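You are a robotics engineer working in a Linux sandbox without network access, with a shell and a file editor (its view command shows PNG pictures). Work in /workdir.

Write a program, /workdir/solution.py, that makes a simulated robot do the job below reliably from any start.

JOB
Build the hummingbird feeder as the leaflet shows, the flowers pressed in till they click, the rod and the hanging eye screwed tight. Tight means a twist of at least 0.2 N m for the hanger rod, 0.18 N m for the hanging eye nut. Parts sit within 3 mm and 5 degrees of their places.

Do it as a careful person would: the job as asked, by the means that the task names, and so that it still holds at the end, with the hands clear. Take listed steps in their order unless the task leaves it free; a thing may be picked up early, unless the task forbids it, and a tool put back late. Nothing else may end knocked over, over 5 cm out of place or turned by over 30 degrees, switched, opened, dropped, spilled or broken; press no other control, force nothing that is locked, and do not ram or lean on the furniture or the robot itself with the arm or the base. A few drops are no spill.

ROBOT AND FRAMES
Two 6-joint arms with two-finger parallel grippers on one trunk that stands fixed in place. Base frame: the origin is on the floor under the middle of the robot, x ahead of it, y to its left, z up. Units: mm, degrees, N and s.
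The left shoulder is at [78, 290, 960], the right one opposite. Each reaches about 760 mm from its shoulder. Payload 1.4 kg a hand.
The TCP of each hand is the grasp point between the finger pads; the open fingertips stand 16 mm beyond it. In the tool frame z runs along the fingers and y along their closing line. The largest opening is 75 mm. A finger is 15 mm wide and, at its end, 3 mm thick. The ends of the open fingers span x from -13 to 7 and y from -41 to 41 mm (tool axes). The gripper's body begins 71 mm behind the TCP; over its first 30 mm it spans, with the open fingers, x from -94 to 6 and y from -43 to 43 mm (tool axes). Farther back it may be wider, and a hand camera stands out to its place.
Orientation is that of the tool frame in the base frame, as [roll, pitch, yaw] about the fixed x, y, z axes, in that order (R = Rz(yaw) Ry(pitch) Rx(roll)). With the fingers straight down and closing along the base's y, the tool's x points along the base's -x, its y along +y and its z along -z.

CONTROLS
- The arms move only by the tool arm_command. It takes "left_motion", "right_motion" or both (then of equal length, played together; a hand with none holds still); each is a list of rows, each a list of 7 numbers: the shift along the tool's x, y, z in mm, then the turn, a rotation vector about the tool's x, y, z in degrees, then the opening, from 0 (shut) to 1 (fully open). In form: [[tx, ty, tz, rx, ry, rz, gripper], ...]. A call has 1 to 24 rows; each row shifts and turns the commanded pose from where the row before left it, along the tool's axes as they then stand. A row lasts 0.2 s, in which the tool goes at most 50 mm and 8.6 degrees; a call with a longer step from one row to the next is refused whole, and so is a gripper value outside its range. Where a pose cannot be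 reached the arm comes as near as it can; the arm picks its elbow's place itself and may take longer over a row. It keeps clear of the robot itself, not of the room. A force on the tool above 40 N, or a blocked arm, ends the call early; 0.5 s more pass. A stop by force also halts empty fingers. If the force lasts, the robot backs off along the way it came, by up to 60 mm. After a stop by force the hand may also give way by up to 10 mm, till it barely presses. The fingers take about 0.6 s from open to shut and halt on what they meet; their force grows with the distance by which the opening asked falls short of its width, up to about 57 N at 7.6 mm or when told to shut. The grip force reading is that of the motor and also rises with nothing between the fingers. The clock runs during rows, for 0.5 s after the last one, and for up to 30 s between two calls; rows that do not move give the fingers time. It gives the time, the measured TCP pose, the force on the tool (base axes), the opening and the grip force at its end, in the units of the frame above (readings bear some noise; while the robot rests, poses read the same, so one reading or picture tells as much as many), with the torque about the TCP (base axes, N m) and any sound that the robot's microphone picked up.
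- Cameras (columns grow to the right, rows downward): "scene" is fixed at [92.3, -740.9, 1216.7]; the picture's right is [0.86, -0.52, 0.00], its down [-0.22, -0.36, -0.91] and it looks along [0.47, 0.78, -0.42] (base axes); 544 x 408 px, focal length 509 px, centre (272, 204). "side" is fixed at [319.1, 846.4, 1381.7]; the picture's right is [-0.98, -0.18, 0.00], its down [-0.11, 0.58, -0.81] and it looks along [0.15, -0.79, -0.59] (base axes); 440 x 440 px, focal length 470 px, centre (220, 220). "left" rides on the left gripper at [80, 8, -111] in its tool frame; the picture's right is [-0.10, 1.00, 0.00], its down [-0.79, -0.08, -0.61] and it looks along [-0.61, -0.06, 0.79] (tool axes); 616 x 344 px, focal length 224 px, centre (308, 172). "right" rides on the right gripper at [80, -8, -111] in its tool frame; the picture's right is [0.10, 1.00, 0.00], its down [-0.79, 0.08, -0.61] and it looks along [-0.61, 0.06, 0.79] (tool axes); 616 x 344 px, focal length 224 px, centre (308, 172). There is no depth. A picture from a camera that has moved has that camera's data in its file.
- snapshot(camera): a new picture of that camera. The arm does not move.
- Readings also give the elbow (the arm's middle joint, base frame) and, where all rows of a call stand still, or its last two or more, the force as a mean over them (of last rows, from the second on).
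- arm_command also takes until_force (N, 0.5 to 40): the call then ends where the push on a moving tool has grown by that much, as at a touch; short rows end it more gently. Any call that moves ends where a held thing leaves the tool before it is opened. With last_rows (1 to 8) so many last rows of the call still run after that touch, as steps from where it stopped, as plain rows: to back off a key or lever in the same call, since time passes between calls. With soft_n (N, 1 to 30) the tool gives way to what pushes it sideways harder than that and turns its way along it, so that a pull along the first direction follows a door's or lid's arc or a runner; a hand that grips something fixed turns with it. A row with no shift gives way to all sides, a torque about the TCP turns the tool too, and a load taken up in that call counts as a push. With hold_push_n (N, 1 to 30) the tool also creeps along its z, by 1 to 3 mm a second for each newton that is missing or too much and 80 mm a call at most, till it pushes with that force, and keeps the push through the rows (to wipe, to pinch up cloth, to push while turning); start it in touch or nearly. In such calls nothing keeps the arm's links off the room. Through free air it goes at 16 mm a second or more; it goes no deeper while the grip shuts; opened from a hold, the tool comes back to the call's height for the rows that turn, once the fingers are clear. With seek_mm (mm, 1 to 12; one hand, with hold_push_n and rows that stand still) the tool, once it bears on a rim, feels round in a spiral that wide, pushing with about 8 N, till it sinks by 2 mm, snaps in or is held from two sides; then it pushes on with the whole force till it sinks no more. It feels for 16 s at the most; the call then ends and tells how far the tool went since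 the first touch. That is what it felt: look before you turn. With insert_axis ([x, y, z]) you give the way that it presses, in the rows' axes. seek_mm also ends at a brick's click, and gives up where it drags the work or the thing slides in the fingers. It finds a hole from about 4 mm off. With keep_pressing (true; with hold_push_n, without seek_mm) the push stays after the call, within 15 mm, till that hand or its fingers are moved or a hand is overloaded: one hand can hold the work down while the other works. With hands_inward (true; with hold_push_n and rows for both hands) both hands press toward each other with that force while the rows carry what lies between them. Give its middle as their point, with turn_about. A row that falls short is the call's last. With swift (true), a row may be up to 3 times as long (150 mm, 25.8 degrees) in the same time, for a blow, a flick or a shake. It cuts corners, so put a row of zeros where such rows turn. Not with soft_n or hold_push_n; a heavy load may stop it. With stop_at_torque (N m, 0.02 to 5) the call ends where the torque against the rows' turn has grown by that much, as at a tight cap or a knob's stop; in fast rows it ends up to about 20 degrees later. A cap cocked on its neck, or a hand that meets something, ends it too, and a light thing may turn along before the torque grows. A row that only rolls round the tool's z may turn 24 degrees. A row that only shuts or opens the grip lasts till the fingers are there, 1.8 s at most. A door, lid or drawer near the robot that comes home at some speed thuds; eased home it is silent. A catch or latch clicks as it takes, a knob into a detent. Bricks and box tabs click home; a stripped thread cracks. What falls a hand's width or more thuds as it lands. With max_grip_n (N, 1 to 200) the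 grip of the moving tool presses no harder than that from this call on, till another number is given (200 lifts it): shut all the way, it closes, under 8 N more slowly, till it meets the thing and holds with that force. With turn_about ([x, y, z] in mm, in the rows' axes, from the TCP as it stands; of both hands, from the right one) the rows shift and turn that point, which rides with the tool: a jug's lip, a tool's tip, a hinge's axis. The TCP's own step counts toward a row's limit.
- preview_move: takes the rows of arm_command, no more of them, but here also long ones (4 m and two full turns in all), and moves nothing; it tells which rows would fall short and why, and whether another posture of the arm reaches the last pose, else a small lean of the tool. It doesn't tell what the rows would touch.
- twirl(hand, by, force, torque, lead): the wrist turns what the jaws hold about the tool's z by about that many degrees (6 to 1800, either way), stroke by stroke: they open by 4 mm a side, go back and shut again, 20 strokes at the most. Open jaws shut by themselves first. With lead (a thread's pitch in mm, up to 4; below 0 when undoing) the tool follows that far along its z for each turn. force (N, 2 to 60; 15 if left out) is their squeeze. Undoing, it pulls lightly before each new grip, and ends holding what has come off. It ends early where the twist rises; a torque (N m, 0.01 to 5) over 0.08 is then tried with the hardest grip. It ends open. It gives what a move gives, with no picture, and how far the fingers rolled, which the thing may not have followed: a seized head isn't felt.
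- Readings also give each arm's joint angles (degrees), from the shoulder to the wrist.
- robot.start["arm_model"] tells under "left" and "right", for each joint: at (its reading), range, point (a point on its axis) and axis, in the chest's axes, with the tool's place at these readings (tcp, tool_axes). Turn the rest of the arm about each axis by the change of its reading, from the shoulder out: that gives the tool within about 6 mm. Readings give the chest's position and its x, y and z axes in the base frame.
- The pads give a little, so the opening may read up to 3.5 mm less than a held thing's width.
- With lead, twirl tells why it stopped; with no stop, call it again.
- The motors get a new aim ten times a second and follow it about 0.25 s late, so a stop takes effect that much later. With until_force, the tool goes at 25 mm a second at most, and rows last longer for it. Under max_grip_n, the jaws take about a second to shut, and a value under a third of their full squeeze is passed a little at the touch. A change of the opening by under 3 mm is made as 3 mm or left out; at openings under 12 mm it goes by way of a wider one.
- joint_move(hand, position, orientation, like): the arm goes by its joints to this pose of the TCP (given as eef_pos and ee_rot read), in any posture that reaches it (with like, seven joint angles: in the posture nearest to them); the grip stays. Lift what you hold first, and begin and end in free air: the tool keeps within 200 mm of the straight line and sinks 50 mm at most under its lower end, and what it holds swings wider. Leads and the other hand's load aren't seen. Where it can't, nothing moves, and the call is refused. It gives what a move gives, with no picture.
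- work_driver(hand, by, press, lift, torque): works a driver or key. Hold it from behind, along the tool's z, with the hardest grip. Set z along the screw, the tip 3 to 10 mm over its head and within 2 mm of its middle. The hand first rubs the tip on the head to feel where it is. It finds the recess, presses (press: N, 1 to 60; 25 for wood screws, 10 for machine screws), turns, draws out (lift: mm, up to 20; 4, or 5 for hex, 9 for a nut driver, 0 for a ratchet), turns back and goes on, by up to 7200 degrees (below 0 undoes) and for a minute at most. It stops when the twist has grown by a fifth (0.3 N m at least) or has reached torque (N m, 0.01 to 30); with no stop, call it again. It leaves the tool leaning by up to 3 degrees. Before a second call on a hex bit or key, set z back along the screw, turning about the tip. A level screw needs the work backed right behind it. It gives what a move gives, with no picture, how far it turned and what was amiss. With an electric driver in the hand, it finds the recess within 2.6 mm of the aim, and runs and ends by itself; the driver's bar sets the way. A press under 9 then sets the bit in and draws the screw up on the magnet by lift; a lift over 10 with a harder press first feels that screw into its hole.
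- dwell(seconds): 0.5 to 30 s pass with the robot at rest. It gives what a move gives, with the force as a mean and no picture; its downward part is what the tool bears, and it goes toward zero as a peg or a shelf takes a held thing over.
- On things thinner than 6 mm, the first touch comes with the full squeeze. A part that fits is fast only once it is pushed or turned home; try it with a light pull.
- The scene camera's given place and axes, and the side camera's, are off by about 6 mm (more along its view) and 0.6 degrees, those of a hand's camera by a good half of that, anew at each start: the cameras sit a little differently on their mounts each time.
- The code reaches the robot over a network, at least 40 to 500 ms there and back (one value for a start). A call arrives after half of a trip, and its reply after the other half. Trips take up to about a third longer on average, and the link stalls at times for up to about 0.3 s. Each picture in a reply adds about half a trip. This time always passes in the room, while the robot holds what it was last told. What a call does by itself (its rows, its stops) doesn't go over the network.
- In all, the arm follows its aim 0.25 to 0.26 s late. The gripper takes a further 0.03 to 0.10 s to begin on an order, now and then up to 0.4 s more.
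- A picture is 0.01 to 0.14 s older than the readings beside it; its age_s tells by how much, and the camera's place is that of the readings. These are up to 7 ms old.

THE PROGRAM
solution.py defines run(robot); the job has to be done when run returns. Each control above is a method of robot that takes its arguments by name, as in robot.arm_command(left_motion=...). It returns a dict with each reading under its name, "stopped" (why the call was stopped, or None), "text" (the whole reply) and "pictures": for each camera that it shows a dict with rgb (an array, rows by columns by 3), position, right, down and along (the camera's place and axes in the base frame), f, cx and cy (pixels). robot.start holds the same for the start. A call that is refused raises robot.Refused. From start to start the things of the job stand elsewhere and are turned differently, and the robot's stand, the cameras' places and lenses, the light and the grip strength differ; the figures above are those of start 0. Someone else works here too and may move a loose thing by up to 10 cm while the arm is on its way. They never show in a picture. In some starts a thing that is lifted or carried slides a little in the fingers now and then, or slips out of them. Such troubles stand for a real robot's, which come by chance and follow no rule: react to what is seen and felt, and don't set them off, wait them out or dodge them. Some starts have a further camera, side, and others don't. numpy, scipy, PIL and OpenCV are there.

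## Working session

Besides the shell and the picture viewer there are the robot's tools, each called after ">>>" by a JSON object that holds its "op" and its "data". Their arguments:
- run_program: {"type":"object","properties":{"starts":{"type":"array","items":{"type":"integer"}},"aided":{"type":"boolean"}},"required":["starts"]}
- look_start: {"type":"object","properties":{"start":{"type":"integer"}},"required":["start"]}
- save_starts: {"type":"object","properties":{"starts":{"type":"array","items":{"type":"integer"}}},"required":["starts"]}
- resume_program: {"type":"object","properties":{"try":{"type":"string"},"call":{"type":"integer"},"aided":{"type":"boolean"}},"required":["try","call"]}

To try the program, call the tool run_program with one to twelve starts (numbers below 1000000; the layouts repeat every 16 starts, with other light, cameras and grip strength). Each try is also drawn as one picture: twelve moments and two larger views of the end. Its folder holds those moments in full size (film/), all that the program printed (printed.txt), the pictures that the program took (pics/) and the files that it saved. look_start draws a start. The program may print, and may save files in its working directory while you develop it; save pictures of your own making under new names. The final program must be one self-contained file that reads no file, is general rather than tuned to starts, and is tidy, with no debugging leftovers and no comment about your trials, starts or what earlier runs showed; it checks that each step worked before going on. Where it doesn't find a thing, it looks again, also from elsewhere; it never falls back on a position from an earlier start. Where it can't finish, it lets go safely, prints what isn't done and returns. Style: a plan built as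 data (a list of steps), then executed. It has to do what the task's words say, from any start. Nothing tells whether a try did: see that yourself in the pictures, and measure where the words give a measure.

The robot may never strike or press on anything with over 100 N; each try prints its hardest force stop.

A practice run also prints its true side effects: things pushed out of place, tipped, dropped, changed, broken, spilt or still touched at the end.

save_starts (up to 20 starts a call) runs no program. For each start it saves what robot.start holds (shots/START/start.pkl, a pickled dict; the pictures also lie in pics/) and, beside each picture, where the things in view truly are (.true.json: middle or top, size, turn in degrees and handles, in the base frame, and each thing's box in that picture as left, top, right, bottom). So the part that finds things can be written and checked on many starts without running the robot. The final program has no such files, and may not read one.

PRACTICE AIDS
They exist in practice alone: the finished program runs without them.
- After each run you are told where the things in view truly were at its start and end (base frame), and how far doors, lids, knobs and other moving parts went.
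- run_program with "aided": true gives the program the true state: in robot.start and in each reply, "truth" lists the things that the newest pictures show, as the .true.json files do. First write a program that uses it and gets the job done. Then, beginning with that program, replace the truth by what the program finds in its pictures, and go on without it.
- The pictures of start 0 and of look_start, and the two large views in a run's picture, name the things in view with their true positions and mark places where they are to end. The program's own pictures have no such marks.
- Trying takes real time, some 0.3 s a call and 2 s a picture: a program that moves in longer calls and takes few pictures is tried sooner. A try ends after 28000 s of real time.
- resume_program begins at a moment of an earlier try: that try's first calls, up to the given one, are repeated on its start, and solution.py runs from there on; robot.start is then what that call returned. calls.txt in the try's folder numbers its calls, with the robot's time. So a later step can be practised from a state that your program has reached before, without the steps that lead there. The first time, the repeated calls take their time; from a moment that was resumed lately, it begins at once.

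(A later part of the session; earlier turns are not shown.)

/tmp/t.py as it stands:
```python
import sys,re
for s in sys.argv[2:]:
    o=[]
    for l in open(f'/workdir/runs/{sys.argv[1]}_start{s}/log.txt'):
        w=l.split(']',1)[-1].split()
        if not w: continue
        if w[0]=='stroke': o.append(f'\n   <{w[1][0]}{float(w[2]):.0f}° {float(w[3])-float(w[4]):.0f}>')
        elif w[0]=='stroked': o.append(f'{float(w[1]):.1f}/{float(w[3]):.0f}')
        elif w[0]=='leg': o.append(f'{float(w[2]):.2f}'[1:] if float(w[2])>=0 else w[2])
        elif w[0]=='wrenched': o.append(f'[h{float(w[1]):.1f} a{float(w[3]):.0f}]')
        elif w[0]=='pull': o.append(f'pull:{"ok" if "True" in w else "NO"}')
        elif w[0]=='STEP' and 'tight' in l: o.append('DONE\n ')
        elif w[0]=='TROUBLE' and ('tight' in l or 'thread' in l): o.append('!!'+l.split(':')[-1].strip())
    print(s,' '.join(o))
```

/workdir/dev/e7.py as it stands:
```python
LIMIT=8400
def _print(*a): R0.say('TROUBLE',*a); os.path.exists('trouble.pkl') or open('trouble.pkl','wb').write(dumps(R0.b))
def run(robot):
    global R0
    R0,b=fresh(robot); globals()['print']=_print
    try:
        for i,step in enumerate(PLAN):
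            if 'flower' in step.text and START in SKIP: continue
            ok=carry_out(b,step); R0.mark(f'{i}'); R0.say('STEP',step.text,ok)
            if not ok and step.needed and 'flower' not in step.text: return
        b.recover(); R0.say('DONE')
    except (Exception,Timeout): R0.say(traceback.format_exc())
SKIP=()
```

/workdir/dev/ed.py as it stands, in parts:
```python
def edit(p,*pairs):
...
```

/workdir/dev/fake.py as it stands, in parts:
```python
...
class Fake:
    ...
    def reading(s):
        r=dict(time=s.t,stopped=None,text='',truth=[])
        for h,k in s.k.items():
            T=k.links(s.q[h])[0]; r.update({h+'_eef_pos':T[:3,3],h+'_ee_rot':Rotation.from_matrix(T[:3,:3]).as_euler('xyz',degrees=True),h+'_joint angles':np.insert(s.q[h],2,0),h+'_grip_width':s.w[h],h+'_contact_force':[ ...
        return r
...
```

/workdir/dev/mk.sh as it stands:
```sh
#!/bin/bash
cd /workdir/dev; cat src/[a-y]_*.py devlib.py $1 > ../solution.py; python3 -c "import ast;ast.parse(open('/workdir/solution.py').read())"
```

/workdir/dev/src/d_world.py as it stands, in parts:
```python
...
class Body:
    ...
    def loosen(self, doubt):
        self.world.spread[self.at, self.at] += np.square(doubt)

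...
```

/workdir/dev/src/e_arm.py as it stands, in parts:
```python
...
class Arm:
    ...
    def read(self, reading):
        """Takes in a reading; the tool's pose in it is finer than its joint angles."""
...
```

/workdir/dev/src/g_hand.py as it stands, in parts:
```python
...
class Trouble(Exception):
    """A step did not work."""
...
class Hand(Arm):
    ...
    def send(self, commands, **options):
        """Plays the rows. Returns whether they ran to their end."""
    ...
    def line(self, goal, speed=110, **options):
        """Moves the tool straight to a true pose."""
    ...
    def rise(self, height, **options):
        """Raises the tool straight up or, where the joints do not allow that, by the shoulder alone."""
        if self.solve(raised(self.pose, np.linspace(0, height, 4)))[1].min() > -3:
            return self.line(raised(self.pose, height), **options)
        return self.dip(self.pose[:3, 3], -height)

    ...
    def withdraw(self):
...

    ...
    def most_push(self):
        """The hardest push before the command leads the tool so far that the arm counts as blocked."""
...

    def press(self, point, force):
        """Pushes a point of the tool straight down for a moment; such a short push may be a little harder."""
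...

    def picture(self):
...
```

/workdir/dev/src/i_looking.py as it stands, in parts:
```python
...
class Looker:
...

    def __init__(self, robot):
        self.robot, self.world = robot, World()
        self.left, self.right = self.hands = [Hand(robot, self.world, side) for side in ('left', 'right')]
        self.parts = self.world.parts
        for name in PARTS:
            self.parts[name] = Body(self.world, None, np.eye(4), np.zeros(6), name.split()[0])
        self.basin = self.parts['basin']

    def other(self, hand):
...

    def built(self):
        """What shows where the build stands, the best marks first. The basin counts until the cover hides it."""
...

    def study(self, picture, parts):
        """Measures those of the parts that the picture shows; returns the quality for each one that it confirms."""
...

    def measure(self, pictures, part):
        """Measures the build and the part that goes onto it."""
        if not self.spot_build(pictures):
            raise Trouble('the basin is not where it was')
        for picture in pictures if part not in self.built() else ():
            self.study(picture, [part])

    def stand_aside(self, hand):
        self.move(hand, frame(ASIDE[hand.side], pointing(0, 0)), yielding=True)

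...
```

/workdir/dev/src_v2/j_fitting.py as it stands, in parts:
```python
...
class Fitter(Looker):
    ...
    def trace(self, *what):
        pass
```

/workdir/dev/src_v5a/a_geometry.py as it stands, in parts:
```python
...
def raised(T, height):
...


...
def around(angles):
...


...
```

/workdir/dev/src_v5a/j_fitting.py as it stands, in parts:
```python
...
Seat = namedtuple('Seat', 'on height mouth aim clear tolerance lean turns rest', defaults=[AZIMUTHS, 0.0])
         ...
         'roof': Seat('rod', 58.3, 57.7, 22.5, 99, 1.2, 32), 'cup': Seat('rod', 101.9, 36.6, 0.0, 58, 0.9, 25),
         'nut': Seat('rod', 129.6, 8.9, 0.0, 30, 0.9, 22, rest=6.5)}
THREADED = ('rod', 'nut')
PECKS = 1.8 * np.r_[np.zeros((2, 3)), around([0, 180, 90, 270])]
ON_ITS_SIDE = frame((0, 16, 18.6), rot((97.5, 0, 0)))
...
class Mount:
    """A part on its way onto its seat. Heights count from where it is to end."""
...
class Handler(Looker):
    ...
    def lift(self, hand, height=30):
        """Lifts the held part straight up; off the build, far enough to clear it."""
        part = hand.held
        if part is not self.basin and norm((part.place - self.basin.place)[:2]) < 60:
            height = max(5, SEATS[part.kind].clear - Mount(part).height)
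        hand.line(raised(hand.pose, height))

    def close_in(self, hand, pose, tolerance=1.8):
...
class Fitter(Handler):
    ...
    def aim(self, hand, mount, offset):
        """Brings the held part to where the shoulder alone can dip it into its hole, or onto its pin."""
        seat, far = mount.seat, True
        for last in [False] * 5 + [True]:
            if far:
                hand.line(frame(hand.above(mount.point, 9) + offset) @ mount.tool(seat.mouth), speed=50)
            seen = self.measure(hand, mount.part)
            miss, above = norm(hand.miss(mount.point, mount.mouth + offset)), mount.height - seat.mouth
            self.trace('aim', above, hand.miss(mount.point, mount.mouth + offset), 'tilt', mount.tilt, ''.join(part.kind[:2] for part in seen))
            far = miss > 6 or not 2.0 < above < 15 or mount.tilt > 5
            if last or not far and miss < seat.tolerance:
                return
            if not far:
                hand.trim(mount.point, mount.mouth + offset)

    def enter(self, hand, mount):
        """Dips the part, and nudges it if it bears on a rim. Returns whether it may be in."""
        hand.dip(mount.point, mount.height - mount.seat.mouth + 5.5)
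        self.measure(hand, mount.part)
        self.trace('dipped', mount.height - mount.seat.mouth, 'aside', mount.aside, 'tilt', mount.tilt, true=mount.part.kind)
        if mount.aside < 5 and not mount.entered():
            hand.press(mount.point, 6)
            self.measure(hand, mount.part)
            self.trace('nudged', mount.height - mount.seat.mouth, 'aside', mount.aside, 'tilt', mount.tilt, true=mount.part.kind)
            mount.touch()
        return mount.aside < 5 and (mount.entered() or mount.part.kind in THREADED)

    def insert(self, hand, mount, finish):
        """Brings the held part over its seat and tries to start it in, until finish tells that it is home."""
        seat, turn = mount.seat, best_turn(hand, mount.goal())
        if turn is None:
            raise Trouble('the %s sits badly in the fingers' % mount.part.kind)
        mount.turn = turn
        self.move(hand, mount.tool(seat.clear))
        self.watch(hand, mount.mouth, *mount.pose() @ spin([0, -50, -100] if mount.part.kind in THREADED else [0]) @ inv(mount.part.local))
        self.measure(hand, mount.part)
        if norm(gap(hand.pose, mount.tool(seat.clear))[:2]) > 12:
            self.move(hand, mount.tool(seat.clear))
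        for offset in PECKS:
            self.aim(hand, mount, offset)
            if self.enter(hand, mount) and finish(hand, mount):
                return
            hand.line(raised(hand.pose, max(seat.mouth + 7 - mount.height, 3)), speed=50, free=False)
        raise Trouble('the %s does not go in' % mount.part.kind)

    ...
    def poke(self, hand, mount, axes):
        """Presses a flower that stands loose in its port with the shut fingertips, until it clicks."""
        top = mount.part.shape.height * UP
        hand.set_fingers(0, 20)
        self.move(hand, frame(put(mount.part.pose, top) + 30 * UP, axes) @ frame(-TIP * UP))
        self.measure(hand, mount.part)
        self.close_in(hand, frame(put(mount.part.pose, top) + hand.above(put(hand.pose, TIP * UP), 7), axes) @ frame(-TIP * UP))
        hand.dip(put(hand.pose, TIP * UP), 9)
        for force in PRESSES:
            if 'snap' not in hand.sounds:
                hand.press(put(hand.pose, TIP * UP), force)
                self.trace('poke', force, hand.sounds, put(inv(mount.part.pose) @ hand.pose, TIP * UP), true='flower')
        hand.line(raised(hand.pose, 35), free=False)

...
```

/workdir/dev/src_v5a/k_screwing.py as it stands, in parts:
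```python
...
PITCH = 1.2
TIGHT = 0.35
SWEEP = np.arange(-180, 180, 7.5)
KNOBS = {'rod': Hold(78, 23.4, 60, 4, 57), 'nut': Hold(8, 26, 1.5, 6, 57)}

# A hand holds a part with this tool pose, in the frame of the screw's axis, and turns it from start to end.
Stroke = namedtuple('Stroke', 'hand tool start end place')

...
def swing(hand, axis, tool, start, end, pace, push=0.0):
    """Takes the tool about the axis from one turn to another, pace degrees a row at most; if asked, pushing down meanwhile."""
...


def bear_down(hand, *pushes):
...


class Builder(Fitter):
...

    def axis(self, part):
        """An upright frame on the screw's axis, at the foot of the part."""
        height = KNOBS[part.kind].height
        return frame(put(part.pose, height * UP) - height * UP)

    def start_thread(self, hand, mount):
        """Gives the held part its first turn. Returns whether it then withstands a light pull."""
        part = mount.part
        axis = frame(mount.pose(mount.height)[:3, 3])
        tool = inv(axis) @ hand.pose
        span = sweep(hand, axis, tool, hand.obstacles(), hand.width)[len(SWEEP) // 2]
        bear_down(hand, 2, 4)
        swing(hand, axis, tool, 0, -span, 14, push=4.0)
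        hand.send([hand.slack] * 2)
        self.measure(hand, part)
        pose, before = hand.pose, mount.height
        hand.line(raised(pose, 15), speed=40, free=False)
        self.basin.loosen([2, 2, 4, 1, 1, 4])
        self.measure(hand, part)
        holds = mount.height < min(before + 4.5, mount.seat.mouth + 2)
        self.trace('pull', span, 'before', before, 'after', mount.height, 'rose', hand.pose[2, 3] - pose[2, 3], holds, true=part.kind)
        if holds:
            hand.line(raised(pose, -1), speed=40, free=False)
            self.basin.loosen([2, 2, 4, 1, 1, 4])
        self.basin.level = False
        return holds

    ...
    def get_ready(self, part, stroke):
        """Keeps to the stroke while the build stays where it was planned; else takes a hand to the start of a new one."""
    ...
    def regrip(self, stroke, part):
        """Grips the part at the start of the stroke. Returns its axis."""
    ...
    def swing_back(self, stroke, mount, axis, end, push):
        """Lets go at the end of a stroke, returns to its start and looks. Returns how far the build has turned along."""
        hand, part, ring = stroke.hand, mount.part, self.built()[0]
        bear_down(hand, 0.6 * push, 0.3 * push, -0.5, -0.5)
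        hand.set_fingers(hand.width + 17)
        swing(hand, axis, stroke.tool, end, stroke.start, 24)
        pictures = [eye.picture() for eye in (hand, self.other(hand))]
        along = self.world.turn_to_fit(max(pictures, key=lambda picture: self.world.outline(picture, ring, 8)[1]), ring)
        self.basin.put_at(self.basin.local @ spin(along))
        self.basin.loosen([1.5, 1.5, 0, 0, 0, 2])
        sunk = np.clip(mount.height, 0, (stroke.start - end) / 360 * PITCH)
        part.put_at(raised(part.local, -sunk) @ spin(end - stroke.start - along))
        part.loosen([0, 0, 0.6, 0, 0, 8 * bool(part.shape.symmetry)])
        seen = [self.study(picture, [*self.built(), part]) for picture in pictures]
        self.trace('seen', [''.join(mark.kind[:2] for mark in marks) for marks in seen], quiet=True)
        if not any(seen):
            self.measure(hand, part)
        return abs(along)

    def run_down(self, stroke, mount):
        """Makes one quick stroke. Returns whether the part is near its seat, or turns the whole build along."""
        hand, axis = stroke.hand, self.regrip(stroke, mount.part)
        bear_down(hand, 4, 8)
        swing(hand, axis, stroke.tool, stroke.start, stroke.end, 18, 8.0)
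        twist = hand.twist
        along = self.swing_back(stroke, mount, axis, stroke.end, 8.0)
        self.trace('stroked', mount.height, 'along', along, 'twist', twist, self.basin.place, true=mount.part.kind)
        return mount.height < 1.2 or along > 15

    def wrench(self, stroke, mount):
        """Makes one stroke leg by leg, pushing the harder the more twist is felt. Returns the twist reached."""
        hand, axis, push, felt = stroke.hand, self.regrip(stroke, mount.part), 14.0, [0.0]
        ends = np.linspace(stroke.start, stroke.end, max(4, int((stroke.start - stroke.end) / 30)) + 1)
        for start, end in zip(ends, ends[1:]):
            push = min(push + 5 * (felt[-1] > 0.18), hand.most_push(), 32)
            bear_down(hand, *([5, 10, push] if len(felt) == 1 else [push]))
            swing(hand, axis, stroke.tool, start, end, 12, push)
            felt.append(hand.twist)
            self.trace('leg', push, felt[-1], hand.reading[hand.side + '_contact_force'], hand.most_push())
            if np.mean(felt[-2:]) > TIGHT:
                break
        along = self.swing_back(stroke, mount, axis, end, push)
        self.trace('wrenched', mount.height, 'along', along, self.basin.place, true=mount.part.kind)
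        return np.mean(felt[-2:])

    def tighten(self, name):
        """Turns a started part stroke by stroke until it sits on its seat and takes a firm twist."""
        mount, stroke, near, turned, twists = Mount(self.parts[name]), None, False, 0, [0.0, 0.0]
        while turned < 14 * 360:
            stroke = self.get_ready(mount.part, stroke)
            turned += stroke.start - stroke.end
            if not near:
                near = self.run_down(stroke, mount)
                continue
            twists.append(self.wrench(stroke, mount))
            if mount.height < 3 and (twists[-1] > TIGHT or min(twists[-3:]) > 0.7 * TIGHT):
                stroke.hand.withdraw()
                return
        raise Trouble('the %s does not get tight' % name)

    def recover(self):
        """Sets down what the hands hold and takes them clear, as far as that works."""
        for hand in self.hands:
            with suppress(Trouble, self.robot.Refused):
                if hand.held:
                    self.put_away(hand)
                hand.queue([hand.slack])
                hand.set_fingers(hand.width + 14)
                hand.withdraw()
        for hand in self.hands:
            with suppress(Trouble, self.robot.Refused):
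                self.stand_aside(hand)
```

```bash
cd /workdir/dev && python3 /tmp/t.py 018 32 34 39 42 43 44 45 47 | grep -v '^ *$' | awk '{ if (length($0)>330) print substr($0,1,100) " ..... " substr($0,length($0)-220); else print $0 }'
```

```text
32 pull:ok 
   <l8° 225> 7.3/0 6.7/3 5.7/0 4.8/0 4.2/0 3.3/0 2.6/0 1.8/0 1.1/0 .14 .27 .35 .41 [h0.6 a6] DONE
  pull:ok 
   <l8° 225> 2.9/0 2.8/0 2.2/0 1.3/0 0.8/0 .08 .04 .05 .04 .04 .05 .09 [h0.5 a0] .03 .01 .07 .08 .06 .06 .05 [h-0.1 a0] .09 .07 .06 .08 .09 .05 .07 [h-1.2 a0] .08 .04 .09 .05 .07 .06 .08 [h-1.7 a3] .18 .27 .32 .35 .38 [h-1.7 a6] DONE
34 pull:ok 
   <l8° 225> 6.8/0 6.3/0 5.4/0 4.5/3 3.9/0 3.4/0 2.5/0 1.6/0 0.4/0 .07 .30 .36 .32 .43 [h0.0 a3] DONE
  pull:ok 
   <l15° 150> 1.9/3 1.1/0 .06 .02 .05 .04 .06 [h1.1 a0] .06 .11 .08 .06 .04 [h0.9 a0] .09 .08 .06 .0 ..... .8 a0] .07 .03 .03 .05 .04 [h-1.1 a0] .07 .06 .08 .07 .04 [h-1.2 a0] .05 .07 .06 .07 .05 [h-1.5 a3] .04 .05 .02 .03 .01 [h-1.4 a0] .07 .06 .05 .06 .05 [h-2.4 a0] .06 .05 .10 .08 .26 [h-2.6 a0] .29 .33 .40 [h-2.8 a18] DONE
39 pull:ok 
   <l0° 225> 7.3/21 .05 .06 .05 .07 .11 .07 .09 [h6.6 a24] .07 .02 .03 .06 .06 .05 .05 [h5.8 a18] .0 ..... 08 .05 .11 .07 .08 .05 .05 [h3.8 a0] .07 .07 .01 .07 .04 .03 .07 [h3.1 a0] .08 .06 .10 .01 .03 .07 .06 [h2.3 a0] .06 .05 .06 .06 .04 .01 .07 [h1.1 a18] .03 .08 .05 .07 .01 .09 .05 [h0.7 a0] .07 .29 .37 .40 [h0.9 a30] DONE
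  pull:ok 
   <l8° 225> 2.4/0 1.9/0 1.2/0 .07 .07 .04 .01 .06 .08 .06 [h0.8 a0] .07 .03 .07 .06 .01 .07 .08 [h0.2 a3] .05 .05 .08 .05 .09 .09 .04 [h-0.3 a0] .10 .06 .11 .05 .04 .05 .03 [h-0.7 a3] .05 .07 .05 .04 .08 .07 .05 [h-1.1 a3] .08 .09 .08 .07 .05 .06 .03 [h-1.4 a3] .16 .25 .32 .34 .38 [h-3.1 a3] DONE
42 pull:ok 
   <l0° 225> 7.0/3 6.6/3 5.6/3 5.2/9 4.2/12 
   <l0° 225> 4.1/0 3.2/9 2.5/0 1.2/3 0.3/45 .33 .43 [h0.1 a39] DONE
  pull:NO pull:ok 
   <l15° 150> 2.5/0 2.1/0 1.9/0 1.6/3 0.9/0 .10 .09 .10 .06 .08 [h0.8 a0] .06 .05 .09 .10 .04 [h0.4 a0] .06 .10 .08 .03 .05 [h0.1 a0] .04 .10 .05 .07 .08 [h-0.4 a0] 
   <l15° 150> .09 .05 .07 .09 .04 [h-0.6 a3] .10 .05 .07 .02 .04 [h-1.0 a0] .11 .05 .06 .05 .04 [h-1.6 a0]
43 pull:ok 
   <l8° 225> 6.7/0 5.7/0 5.5/0 4.6/0 3.5/0 2.8/3 2.4/0 0.7/0 .09 .07 .10 .06 .05 .08 .06 [h0.0 a0] .11 .25 .38 .41 [h0.0 a18] DONE
  pull:NO pull:ok 
   <l8° 195> 2.9/0 2.8/0 2.2/0 1.6/3 1.1/0 .07 .07 .08 .06 .04 .07 [h0.7 a0] .07 .05 .06 .07 .03 .07 [h-0.2 a0] .05 .05 .06 .06 .06 .12 [h-0.6 a0] .09 .08 .08 .05 .09 .06 [h-1.0 a0] .08 .09 .07 .08 .04 .02 [h-1.6 a0] .03 .05 .06 .14 .27 .30 [h-1.9 a36] 
   <l8° 218> .25 .35 .43 [h-2.1 a12] DONE
44 pull:ok 
   <l0° 225> 7.3/0 7.3/0 6.7/0 5.5/0 4.7/0 4.2/0 3.1/0 2.7/0 1.6/0 0.7/39 .28 .34 .46 [h0.8 a6] DONE
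  !!the nut slipped out. pull:ok 
   <l8° 225> 4.1/0 3.4/0 3.0/0 1.9/0 0.3/3 .03 .10 .06 .06 .07 .03 .06 [h-0.1 a0] .10 .06 .09 .05 .10 .06 .04 [h-0.5 a0] .07 .08 .08 .10
45 pull:ok 
   <l8° 225> 6.5/12 5.5/3 5.1/6 4.4/6 3.8/6 2.7/3 2.1/6 1.2/9 .06 .06 .05 .06 .08 .08 .06 [h0.3 a3] .16 .34 .38 [h0.6 a42] DONE
  pull:ok 
   <l8° 225> 3.0/0 2.4/3 1.9/0 1.4/0 1.1/0 .06 .06 .08 .04 .06 .10 .06 [h0.2 a0] .09 .04 .02 .04 .03 .05 .08 [h0.0 a0] .05 .04 .07 .06 .04 .03 .10 [h-0.1 a0] .06 .09 .11 .09 .03 .10 .11 [h-1.3 a0] .28 .33 .39 [h-1.7 a39] DONE
47 pull:ok 
   <l8° 225> 7.0/0 6.2/0 5.5/0 5.1/0 4.1/0 3.3/0 2.5/0 1.2/0 0.7/0 .08 .32 .34 .44 [h0.7 a21] DONE
  pull:ok 
   <l15° 158> 4.1/0 3.5/3 3.6/0 3.4/0 2.7/0 2.4/0 1.4/3 1.4/3 0.5/0 .10 .09 .06 .08 .03 [h0.4 a3] .04 .06 .08 .08 .03 [h0.3 a0] .08 .04 .06 .04 .06 [h-0.2 a3] .08 .06 .04 .05 .05 [h-0.8 a0] .18 .26 .34 .37 [h-1.3 a36] DONE
```

```bash
cd /workdir/dev && cat > /tmp/a.py <<'EOF'
from ed import edit
edit('i_looking.py',
('''    def measure(self, pictures, part):
        """Measures the build and the part that goes onto it."""
''','''    def measure(self, hand, part, pictures=None):
        """Measures the build and the part that goes onto it, with the cameras of both hands."""
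        pictures = pictures or self.pictures(hand)
'''),
('''    def stand_aside(self, hand):''','''    def jostle(self, part):
        """Allows for what a touch may have done to the build and to the part between the fingers."""
        self.basin.loosen([0.7, 0.7, 0, 0, 0, 0.5])
        part.loosen([0.4, 0.1, 0.4, 0.6, 1.0, 0.3])

    def stand_aside(self, hand):'''))
edit('j_fitting.py',
("'nut': Seat('rod', 129.6, 8.9, 0.0, 30, 0.9, 22, rest=6.5)}","'nut': Seat('rod', 127.6, 10.9, 0.0, 32, 0.9, 22, rest=5.8)}"),
("PECKS = 1.8 * np.r_[np.zeros((2, 3)), around([0, 180, 90, 270])]","PECKS = 1.3 * np.r_[np.zeros((3, 3)), around([0, 180, 90, 270])]"),
("        hand.line(raised(hand.pose, height))\n","        hand.rise(height)\n"),
("            seen = self.measure(hand, mount.part)\n","            self.measure(hand, mount.part)\n"),
(", 'tilt', mount.tilt, ''.join(part.kind[:2] for part in seen))",", 'tilt', mount.tilt)"),
('''            if last or not far and miss < seat.tolerance:
                return
''','''            if last and (miss > 6 or mount.tilt > 10):
                raise Trouble('the %s cannot be lined up with its seat' % mount.part.kind)
            if last or not far and miss < seat.tolerance:
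                return
'''),
('''mount.seat.mouth + 5.5)
        self.measure''','''mount.seat.mouth + 5.5)
        self.jostle(mount.part)
        self.measure'''),
('''            hand.press(mount.point, 6)
''','''            hand.press(mount.point, 6)
            self.jostle(mount.part)
'''),
("            hand.line(raised(hand.pose, max(seat.mouth + 7 - mount.height, 3)), speed=50, free=False)\n",
 "            hand.rise(max(seat.mouth + 7 - mount.height, 3), speed=50, free=False)\n            self.jostle(mount.part)\n"),
('''                break
            self.measure(hand, mount.part)
            if not mount.entered''','''                break
            self.jostle(mount.part)
            self.measure(hand, mount.part)
            if not mount.entered'''),
("        hand.line(raised(hand.pose, 35), free=False)","        hand.rise(35, free=False)"))
edit('k_screwing.py',
("TIGHT = 0.35\n",""),
('''
# A hand holds a part''','''
# The twist that counts as tight, with a margin for the joints' friction, and the push that keeps the basin from turning under it.
TIGHT = {'rod': 0.33, 'nut': 0.30}
FIRM = {'rod': 27.0, 'nut': 24.0}

# A hand holds a part'''),
('''    def axis(self, part):''','''    def __init__(self, robot):
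        super().__init__(robot)
        self.twists = {name: [0.0] for name in THREADED}

    def axis(self, part):'''),
('''        hand.send([hand.slack] * 2)
        self.measure''','''        hand.send([hand.slack] * 2)
        self.jostle(part)
        self.measure'''),
("        hand.line(raised(pose, 15), speed=40, free=False)","        hand.rise(15, speed=40, free=False)"),
("        pictures = [eye.picture() for eye in (hand, self.other(hand))]\n","        pictures = self.pictures(hand)\n"),
("        seen = [self.study(picture, [*self.built(), part])","        return abs(along)\n","        self.measure(hand, part, pictures)\n        return abs(along)\n"),
)
s=open('src/k_screwing.py').read()
a=s.index('    def run_down(');b=s.index('    def recover(')
s=s[:a]+'''    def run_down(self, stroke, mount):
        """Makes one quick stroke. If that turns the whole build along, it notes the twist."""
        hand, axis = stroke.hand, self.regrip(stroke, mount.part)
        bear_down(hand, 4, 8)
        swing(hand, axis, stroke.tool, stroke.start, stroke.end, 18, 8.0)
        twist = hand.twist
        along = self.swing_back(stroke, mount, axis, stroke.end, 8.0)
        self.trace('stroked', mount.height, 'along', along, 'twist', twist, self.basin.place, true=mount.part.kind)
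        if along > 15 and twist > 0.1 or along > 40:
            self.twists[mount.part.kind].append(twist)

    def wrench(self, stroke, mount):
        """Makes one stroke leg by leg, pushing firmly once the thread resists, and notes the twist reached."""
        hand, axis, kind = stroke.hand, self.regrip(stroke, mount.part), mount.part.kind
        ends, push, felt = np.linspace(stroke.start, stroke.end, max(4, int((stroke.start - stroke.end) / 30)) + 1), 0.0, [0.0]
        for start, end in zip(ends, ends[1:]):
            before, push = push, min(FIRM[kind] if max(self.twists[kind][-1], *felt) > 0.17 else 14.0, hand.most_push())
            bear_down(hand, *np.arange(before + 5, push, 5), push)
            swing(hand, axis, stroke.tool, start, end, 12, push)
            felt.append(hand.twist)
            self.trace('leg', push, felt[-1], hand.reading[hand.side + '_contact_force'], hand.most_push())
            if np.mean(felt[-2:]) > TIGHT[kind]:
                break
        self.twists[kind].append(np.mean(felt[-2:]))
        along = self.swing_back(stroke, mount, axis, end, push)
        self.trace('wrenched', mount.height, 'along', along, self.basin.place, true=mount.part.kind)

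    def tighten(self, name):
        """Turns a started part stroke by stroke until it sits on its seat and takes the full twist, or nearly that twice."""
        mount, twists, stroke, turned = Mount(self.parts[name]), self.twists[name], None, 0
        while mount.height > 3 or twists[-1] < TIGHT[name] and min(twists[-2:]) < 0.8 * TIGHT[name]:
            if turned > 14 * 360:
                raise Trouble('the %s does not get tight' % name)
            stroke = self.get_ready(mount.part, stroke)
            turned += stroke.start - stroke.end
            if len(twists) > 1 or mount.height < 1.2:
                self.wrench(stroke, mount)
            else:
                self.run_down(stroke, mount)
        if stroke:
            stroke.hand.withdraw()

'''+s[b:]
open('src/k_screwing.py','w').write(s)
EOF
python3 - < /tmp/a.py && sed -n 105,135p src/k_screwing.py && sed -i 's/^LIMIT=.*/LIMIT=12000/' e7.py && cat fk.sh && cat fs.py | head -40
```

```text
        self.move(hand, hand.outside(poses[0]))
        self.watch(hand, part.place, *poses)
        self.measure(hand, part)
        return stroke

    def regrip(self, stroke, part):
        """Grips the part at the start of the stroke. Returns its axis."""
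        axis = self.axis(part)
        self.close_in(stroke.hand, axis @ spin(stroke.start) @ stroke.tool, 2.5)
        if not self.pinch(stroke.hand, KNOBS[part.kind]):
            self.trace('missed', stroke.hand.width)
            raise Trouble('the fingers missed the %s' % part.kind)
        return axis

    def swing_back(self, stroke, mount, axis, end, push):
        """Lets go at the end of a stroke, returns to its start and looks. Returns how far the build has turned along."""
        hand, part, ring = stroke.hand, mount.part, self.built()[0]
        bear_down(hand, 0.6 * push, 0.3 * push, -0.5, -0.5)
        hand.set_fingers(hand.width + 17)
        swing(hand, axis, stroke.tool, end, stroke.start, 24)
        pictures = self.pictures(hand)
        along = self.world.turn_to_fit(max(pictures, key=lambda picture: self.world.outline(picture, ring, 8)[1]), ring)
        self.basin.put_at(self.basin.local @ spin(along))
        self.basin.loosen([1.5, 1.5, 0, 0, 0, 2])
        sunk = np.clip(mount.height, 0, (stroke.start - end) / 360 * PITCH)
        part.put_at(raised(part.local, -sunk) @ spin(end - stroke.start - along))
        part.loosen([0, 0, 0.6, 0, 0, 8 * bool(part.shape.symmetry)])
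        self.measure(hand, part, pictures)
        return abs(along)
        return abs(along)

#!/bin/bash
# fk.sh eN.py layouts... : compact dry runs
cd /workdir/dev; KEYS=${KEYS:-'TROUBLE,relay,stroke ,fetch nut,spare -'} python3 fake.py "$@" 2>&1 | grep -v "spare -[0-3]\.\|spare -0" | sed 's/np.float64//g; s/ before.*//; s/^\[[0-9 ]*\] *//' | cut -c1-130 | uniq | awk '{printf "%s; ", $0} /^==/{print ""}'
import sys,re
for n in sys.argv[1:]:
    o=[]; L=open(f'/tmp/fake/start{n}/log.txt').read().replace('np.float64','')
    for l in L.split('\n'):
        l=re.sub(r'^\[[0-9 ]*\] *','',l); w=l.split()
        if not w: continue
        f=lambda s:re.findall(r'-?[0-9.]+',s)
        if w[0]=='fetch':
            m=re.search(r"\('(.).*?, \(?([0-9.]+)\)?, (-?\d+)",l); o.append(f"{w[1][:3]}:{m[1]}{m[3]}°/{m[2]}" if m else w[1][:3]+':None')
        elif w[0]=='relay': p=f(l[l.index('['):]); o.append(f"→{w[2][0]}({float(p[0]):.0f},{float(p[1]):.0f}{'' if w[-1]=='True' else ',lying'})")
        elif w[0]=='carry': o.append(f'CARRY {w[1][0]}{float(w[3]):.0f}°')
        elif w[0]=='stroke': o.append(f'[{w[1][0]}{float(w[2]):.0f}° span {float(w[3])-float(w[4]):.0f}]')
        elif w[0]=='leg' and not o[-1].startswith('max'): o.append(f'max{float(w[-1]):.0f}N')
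        elif w[0]=='TROUBLE': o.append('!!'+l[18:])
        elif w[0]=='move' and float(w[-1])<-4: o.append(f'spare{w[-1]}')
        elif 'Error' in l: o.append(l)
    print(n,' '.join(o),re.findall(r'\[\d+ (\d+)\]',L)[-1]+'s')
```

```bash
cd /workdir/dev && python3 - <<'EOF'
from ed import edit
edit('k_screwing.py',("        return abs(along)\n        return abs(along)\n","        return abs(along)\n"))
EOF
(KEYS=xxx ./fk.sh e7.py 0 1 4 > /tmp/o1 2>&1 &) ; KEYS=xxx ./fk.sh e7.py 5 9 13 >/tmp/o2 2>&1; sleep 20; cat /tmp/o1 /tmp/o2; python3 fs.py 0 1 4 5 9 13
```

```text
; pictures):;            ~~~~~~~~~~~~~~~^^^^^^^^^^;   File "/workdir/dev/src/i_looking.py", line 119, in spot_build;     best = quality();   File "/workdir/dev/src/i_looking.py", line 118, in quality;     return max(marks.get(part, 0) for marks in seen for part in self.built()[:3]);   File "/workdir/dev/src/i_looking.py", line 118, in <genexpr>;     return max(marks.get(part, 0) for marks in seen for part in self.built()[:3]);                ^^^^^^^^^; AttributeError: 'list' object has no attribute 'get'; ; == 0 35s cpu 1; 
; pictures):;            ~~~~~~~~~~~~~~~^^^^^^^^^^;   File "/workdir/dev/src/i_looking.py", line 119, in spot_build;     best = quality();   File "/workdir/dev/src/i_looking.py", line 118, in quality;     return max(marks.get(part, 0) for marks in seen for part in self.built()[:3]);   File "/workdir/dev/src/i_looking.py", line 118, in <genexpr>;     return max(marks.get(part, 0) for marks in seen for part in self.built()[:3]);                ^^^^^^^^^; AttributeError: 'list' object has no attribute 'get'; ; == 1 34s cpu 2; 
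; pictures):;            ~~~~~~~~~~~~~~~^^^^^^^^^^;   File "/workdir/dev/src/i_looking.py", line 119, in spot_build;     best = quality();   File "/workdir/dev/src/i_looking.py", line 118, in quality;     return max(marks.get(part, 0) for marks in seen for part in self.built()[:3]);   File "/workdir/dev/src/i_looking.py", line 118, in <genexpr>;     return max(marks.get(part, 0) for marks in seen for part in self.built()[:3]);                ^^^^^^^^^; AttributeError: 'list' object has no attribute 'get'; ; == 4 34s cpu 1; 
; pictures):;            ~~~~~~~~~~~~~~~^^^^^^^^^^;   File "/workdir/dev/src/i_looking.py", line 119, in spot_build;     best = quality();   File "/workdir/dev/src/i_looking.py", line 118, in quality;     return max(marks.get(part, 0) for marks in seen for part in self.built()[:3]);   File "/workdir/dev/src/i_looking.py", line 118, in <genexpr>;     return max(marks.get(part, 0) for marks in seen for part in self.built()[:3]);                ^^^^^^^^^; AttributeError: 'list' object has no attribute 'get'; ; == 5 34s cpu 1; 
; pictures):;            ~~~~~~~~~~~~~~~^^^^^^^^^^;   File "/workdir/dev/src/i_looking.py", line 119, in spot_build;     best = quality();   File "/workdir/dev/src/i_looking.py", line 118, in quality;     return max(marks.get(part, 0) for marks in seen for part in self.built()[:3]);   File "/workdir/dev/src/i_looking.py", line 118, in <genexpr>;     return max(marks.get(part, 0) for marks in seen for part in self.built()[:3]);                ^^^^^^^^^; AttributeError: 'list' object has no attribute 'get'; ; == 9 33s cpu 2; 
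; pictures):;            ~~~~~~~~~~~~~~~^^^^^^^^^^;   File "/workdir/dev/src/i_looking.py", line 119, in spot_build;     best = quality();   File "/workdir/dev/src/i_looking.py", line 118, in quality;     return max(marks.get(part, 0) for marks in seen for part in self.built()[:3]);   File "/workdir/dev/src/i_looking.py", line 118, in <genexpr>;     return max(marks.get(part, 0) for marks in seen for part in self.built()[:3]);                ^^^^^^^^^; AttributeError: 'list' object has no attribute 'get'; ; == 13 33s cpu 1; 
0 cov:l30°/1.7 AttributeError: 'list' object has no attribute 'get' 34s
1 cov:l0°/0.1 AttributeError: 'list' object has no attribute 'get' 34s
4 cov:l0°/0.1 AttributeError: 'list' object has no attribute 'get' 33s
5 cov:l0°/0.1 AttributeError: 'list' object has no attribute 'get' 33s
9 cov:l8°/0.1 AttributeError: 'list' object has no attribute 'get' 32s
13 cov:l8°/0.2 AttributeError: 'list' object has no attribute 'get' 32s
```

```bash
cd /workdir/dev && cat fake.py
```

```text
from dv import *
import traceback,core
Looker.trace=Hand.trace=core._tr
class Fake:
    Refused=RuntimeError
    def __init__(s,n):
        s.start=pickle.load(open(f'/workdir/shots/{n}/start.pkl','rb')); s.k={h:Chain(s.start,h) for h in ('left','right')}; s.q={h:k.zero.copy() for h,k in s.k.items()}; s.T={h:k.tool for h,k in s.k.items()}; s.c=dict(s.q); s.t=0; s.w={h:75. for h in s.k}; s.b=None
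    def reading(s):
        r=dict(time=s.t,stopped=None,text='',truth=[])
        for h,k in s.k.items():
            T=k.links(s.q[h])[0]; r.update({h+'_eef_pos':T[:3,3],h+'_ee_rot':Rotation.from_matrix(T[:3,:3]).as_euler('xyz',degrees=True),h+'_joint angles':np.insert(s.q[h],2,0),h+'_grip_width':s.w[h],h+'_contact_force':[0,0,0],h+'_ft_torque':[0,0,0],h+'_finger_force':0})
        return r
    def arm_command(s,**kw):
        for h,k in s.k.items():
            for row in kw.get(h+'_motion',[]):
                assert norm(np.array(row[:3]))<(150 if kw.get('swift') else 50) and norm(np.array(row[3:6]))<(25.8 if kw.get('swift') else 8.6),row
                s.T[h]=s.T[h]@frame(row[:3],rot(row[3:6])); s.c[h]=k.solve(s.T[h],s.c[h])[0]; L=k.loads(s.q[h]); f=FRICTION[0]+FRICTION[1]*abs(L)
                s.q[h]=np.clip(s.q[h],s.c[h]-SAG*L-f,s.c[h]-SAG*L+f); s.t+=.2; s.w[h]=row[6]*75
        s.t+=.7; return s.reading()
    def snapshot(s,camera): s.t+=.3; return dict(text='',pictures={camera:s.start['pictures'][camera]})
def placed(n):
    F=Fake(n); b=Builder(F); th=truth(n); fl=[t for t in th if t['name']==NAME['flower']]
    for name,p in b.parts.items():
        ts=fl[int(name[-1])-1:][:1] if p.kind=='flower' else [t for t in th if t['name']==NAME[p.kind]]
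        if not ts: continue
        t=ts[0]; R=rot(t['yaw']*UP)@rot((t['tilt'],0,0))
        for k,P in pickle.load(open('/workdir/dev/layouts.pkl','rb'))[n].items():
            if k.split()[0]==p.kind!='nut' and norm(put(P,p.shape.middle)-t['centre'])<12 and abs(angle(P[:3,2],UP)-t['tilt'])<10: R=P[:3,:3]
        p.put_at(frame(t['centre']-R@p.shape.middle,R),[1]*6); p.known=True
    return F,b
def dry(n,path,show=False):
    """runs an experiment on the kinematic fake, without pictures"""
    import core,os
    F,b=placed(n); os.makedirs(f'/tmp/fake/start{n}',exist_ok=True); os.chdir(f'/tmp/fake/start{n}'); g=vars(core); g['START']=n; exec(open('/workdir/dev/'+path).read(),g)
    R=Rec(F); R.b=b; b.robot=R; t0=time.process_time()
    for h in b.hands: h.robot=R
    for p in b.parts.values(): p.sure=True
    K=type(b); K.study=lambda s,pic,parts:[p for p in parts if p.known]
    def ov(s,h,wanted=None):
        h.picture()
        for p in s.world.things(): p.sure=True
    K.overview=ov; World.track=lambda *a,**k:.8; World.turn_to_fit=lambda *a:0.; Rec.mark=lambda s,name:s.say('CHECKPOINT',name)
    sf=Hand.set_fingers
    def set_fingers(s,w,force=None):
        if w==0:
            d,w=min([(norm(put(p.pose,H[p.kind].height*UP)-s.pose[:3,3]),H[p.kind].width-1) for p in b.world.things() for H in (HOLDS,KNOBS) if p.kind in H])
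        return sf(s,w,force)
    Hand.set_fingers=set_fingers; Hand.lead_for=lambda s,q,f,point=None:np.zeros(6)
    pr=Hand.press
    def press(s,point,force): pr(s,point,force); s.sounds+='snap'*int(force>20)
    Hand.press=press; Hand.twist=property(lambda s:.4*any(p.fitted and p.kind in THREADED and Mount(p).height<.6 and norm(put(p.pose,KNOBS[p.kind].height*UP)-s.pose[:3,3])<15 for p in b.world.things()))
    def most(s):
        J=s.chain.jacobian(s.q)[1]; lag=J@(-J[2]/np.radians(1000)/STIFFNESS); return min(105/norm(lag[:3]),18/norm(lag[3:]))
    Hand.most_push=most
    st=K.start_thread
    def start_thread(s,h,m):
        pose=h.pose; st(s,h,m); h.line(raised(h.pose,pose[2,3]-h.pose[2,3])); return True
    K.start_thread=start_thread
    g['fresh']=lambda robot:(R,b); g['resume']=lambda robot,path:(R,b); g['run'](F)
    t=open('log.txt').read(); L=t.split('\n')
    return '\n'.join(l for l in L if show and '      .' not in l or any(k in l for k in KEYS))+('\n'+t[-500:] if 'Traceback' in t and 'gave up' not in t else '')+f'\n== {n} {F.t:.0f}s cpu {time.process_time()-t0:.0f}'
KEYS=os.environ.get('KEYS','TROUBLE,relay,stroke ').split(',')
def _d(n): return dry(int(n),sys.argv[1],n.startswith('0') and len(n)>1)
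if __name__=='__main__':
    from multiprocessing import Pool
    with Pool(2,maxtasksperchild=1) as P:
        for o in P.imap(_d,sys.argv[2:]): sys.stdout.write(o+'\n')
```

```bash
cd /workdir/dev && sed -i 's/K.study=lambda s,pic,parts:\[p for p in parts if p.known\]/K.study=lambda s,pic,parts:{p:.8 for p in parts if p.known}/' fake.py && KEYS=xxx ./fk.sh e7.py 0 1 4 5 9 13 | cut -c1-600; python3 fs.py 0 1 4 5 9 13
```

```text
; == 0 819s cpu 35; 
; == 1 784s cpu 42; 
; == 1 784s cpu 42; 
; == 4 832s cpu 46; 
; == 5 791s cpu 37; 
; == 9 885s cpu 38; 
; == 13 857s cpu 38; 
0 cov:l30°/1.7 rin:r38°/5.5 CARRY l30° flo:l0°/1.2 flo:l0°/1.2 flo:l0°/1.3 flo:l30°/7.9 →l(537,51) flo:l15°/2.5 rod:None →r(537,51) rod:l23°/0.8 [l8° span 225] max37N roo:l23°/1.6 cup:l15°/0.3 nut:None →r(537,51) nut:l15°/2.4 [l8° span 225] max38N 819s
1 cov:l0°/0.1 rin:l8°/3.1 flo:l0°/1.2 flo:l8°/1.3 flo:l23°/2.3 flo:l30°/7.1 →l(394,491) flo:l0°/1.2 rod:l38°/19.1 →l(394,491) rod:l8°/0.1 [l0° span 225] max38N roo:l30°/2.3 cup:l30°/3.2 nut:None →r(412,-7) nut:l8°/2.0 [l0° span 225] max39N 784s
4 cov:l0°/0.1 rin:l15°/3.1 flo:l0°/1.2 flo:l0°/1.3 flo:l0°/1.6 flo:l30°/7.4 →l(431,437) flo:l8°/1.3 rod:r53°/63.7 →l(448,507) rod:l15°/0.3 [l8° span 225] max32N roo:l30°/3.3 cup:l38°/12.5 →l(424,458) cup:l15°/0.4 nut:None →r(424,-72) nut:l15°/2.1 [l8° span 165] max35N 832s
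5 cov:l0°/0.1 →l(392,457) rin:l23°/4.6 flo:l0°/1.2 flo:l0°/1.2 flo:l0°/1.5 flo:l23°/2.6 rod:l38°/18.6 →l(392,457) rod:l8°/0.1 [l8° span 225] max39N roo:l23°/1.5 cup:l15°/1.0 nut:None →r(494,7) nut:l15°/2.0 [l8° span 225] max41N 791s
9 cov:l8°/0.1 rin:r30°/5.0 CARRY l8° flo:l0°/1.2 flo:l0°/1.2 flo:l8°/1.4 flo:l53°/67.0 →r(455,91) flo:l0°/1.3 rod:None →r(455,91) rod:l8°/0.1 [l0° span 225] max36N roo:l45°/15.2 →l(476,-176) roo:l38°/5.5 cup:l15°/0.3 nut:None →r(455,91) nut:l15°/2.1 [l8° span 218] max38N 885s
13 cov:l8°/0.2 rin:r30°/4.9 CARRY l8° flo:l0°/1.2 flo:l23°/3.1 flo:l30°/8.2 →r(467,100) flo:l0°/1.3 flo:l38°/19.4 →l(467,100) flo:l0°/1.4 rod:None →r(467,100) rod:l8°/0.1 [l8° span 225] max40N roo:l30°/2.5 cup:l15°/0.3 nut:None →r(499,50) nut:l15°/2.1 [l8° span 225] max41N 857s
```

```bash
cd /workdir/dev && ./mk.sh e7.py && rm -rf src_v5 && cp -r src src_v5 && df -h /workdir | tail -1 && du -sh /workdir/runs
```

```text
/dev/vda        252G   18G   64G  22% /
12G	/workdir/runs
```

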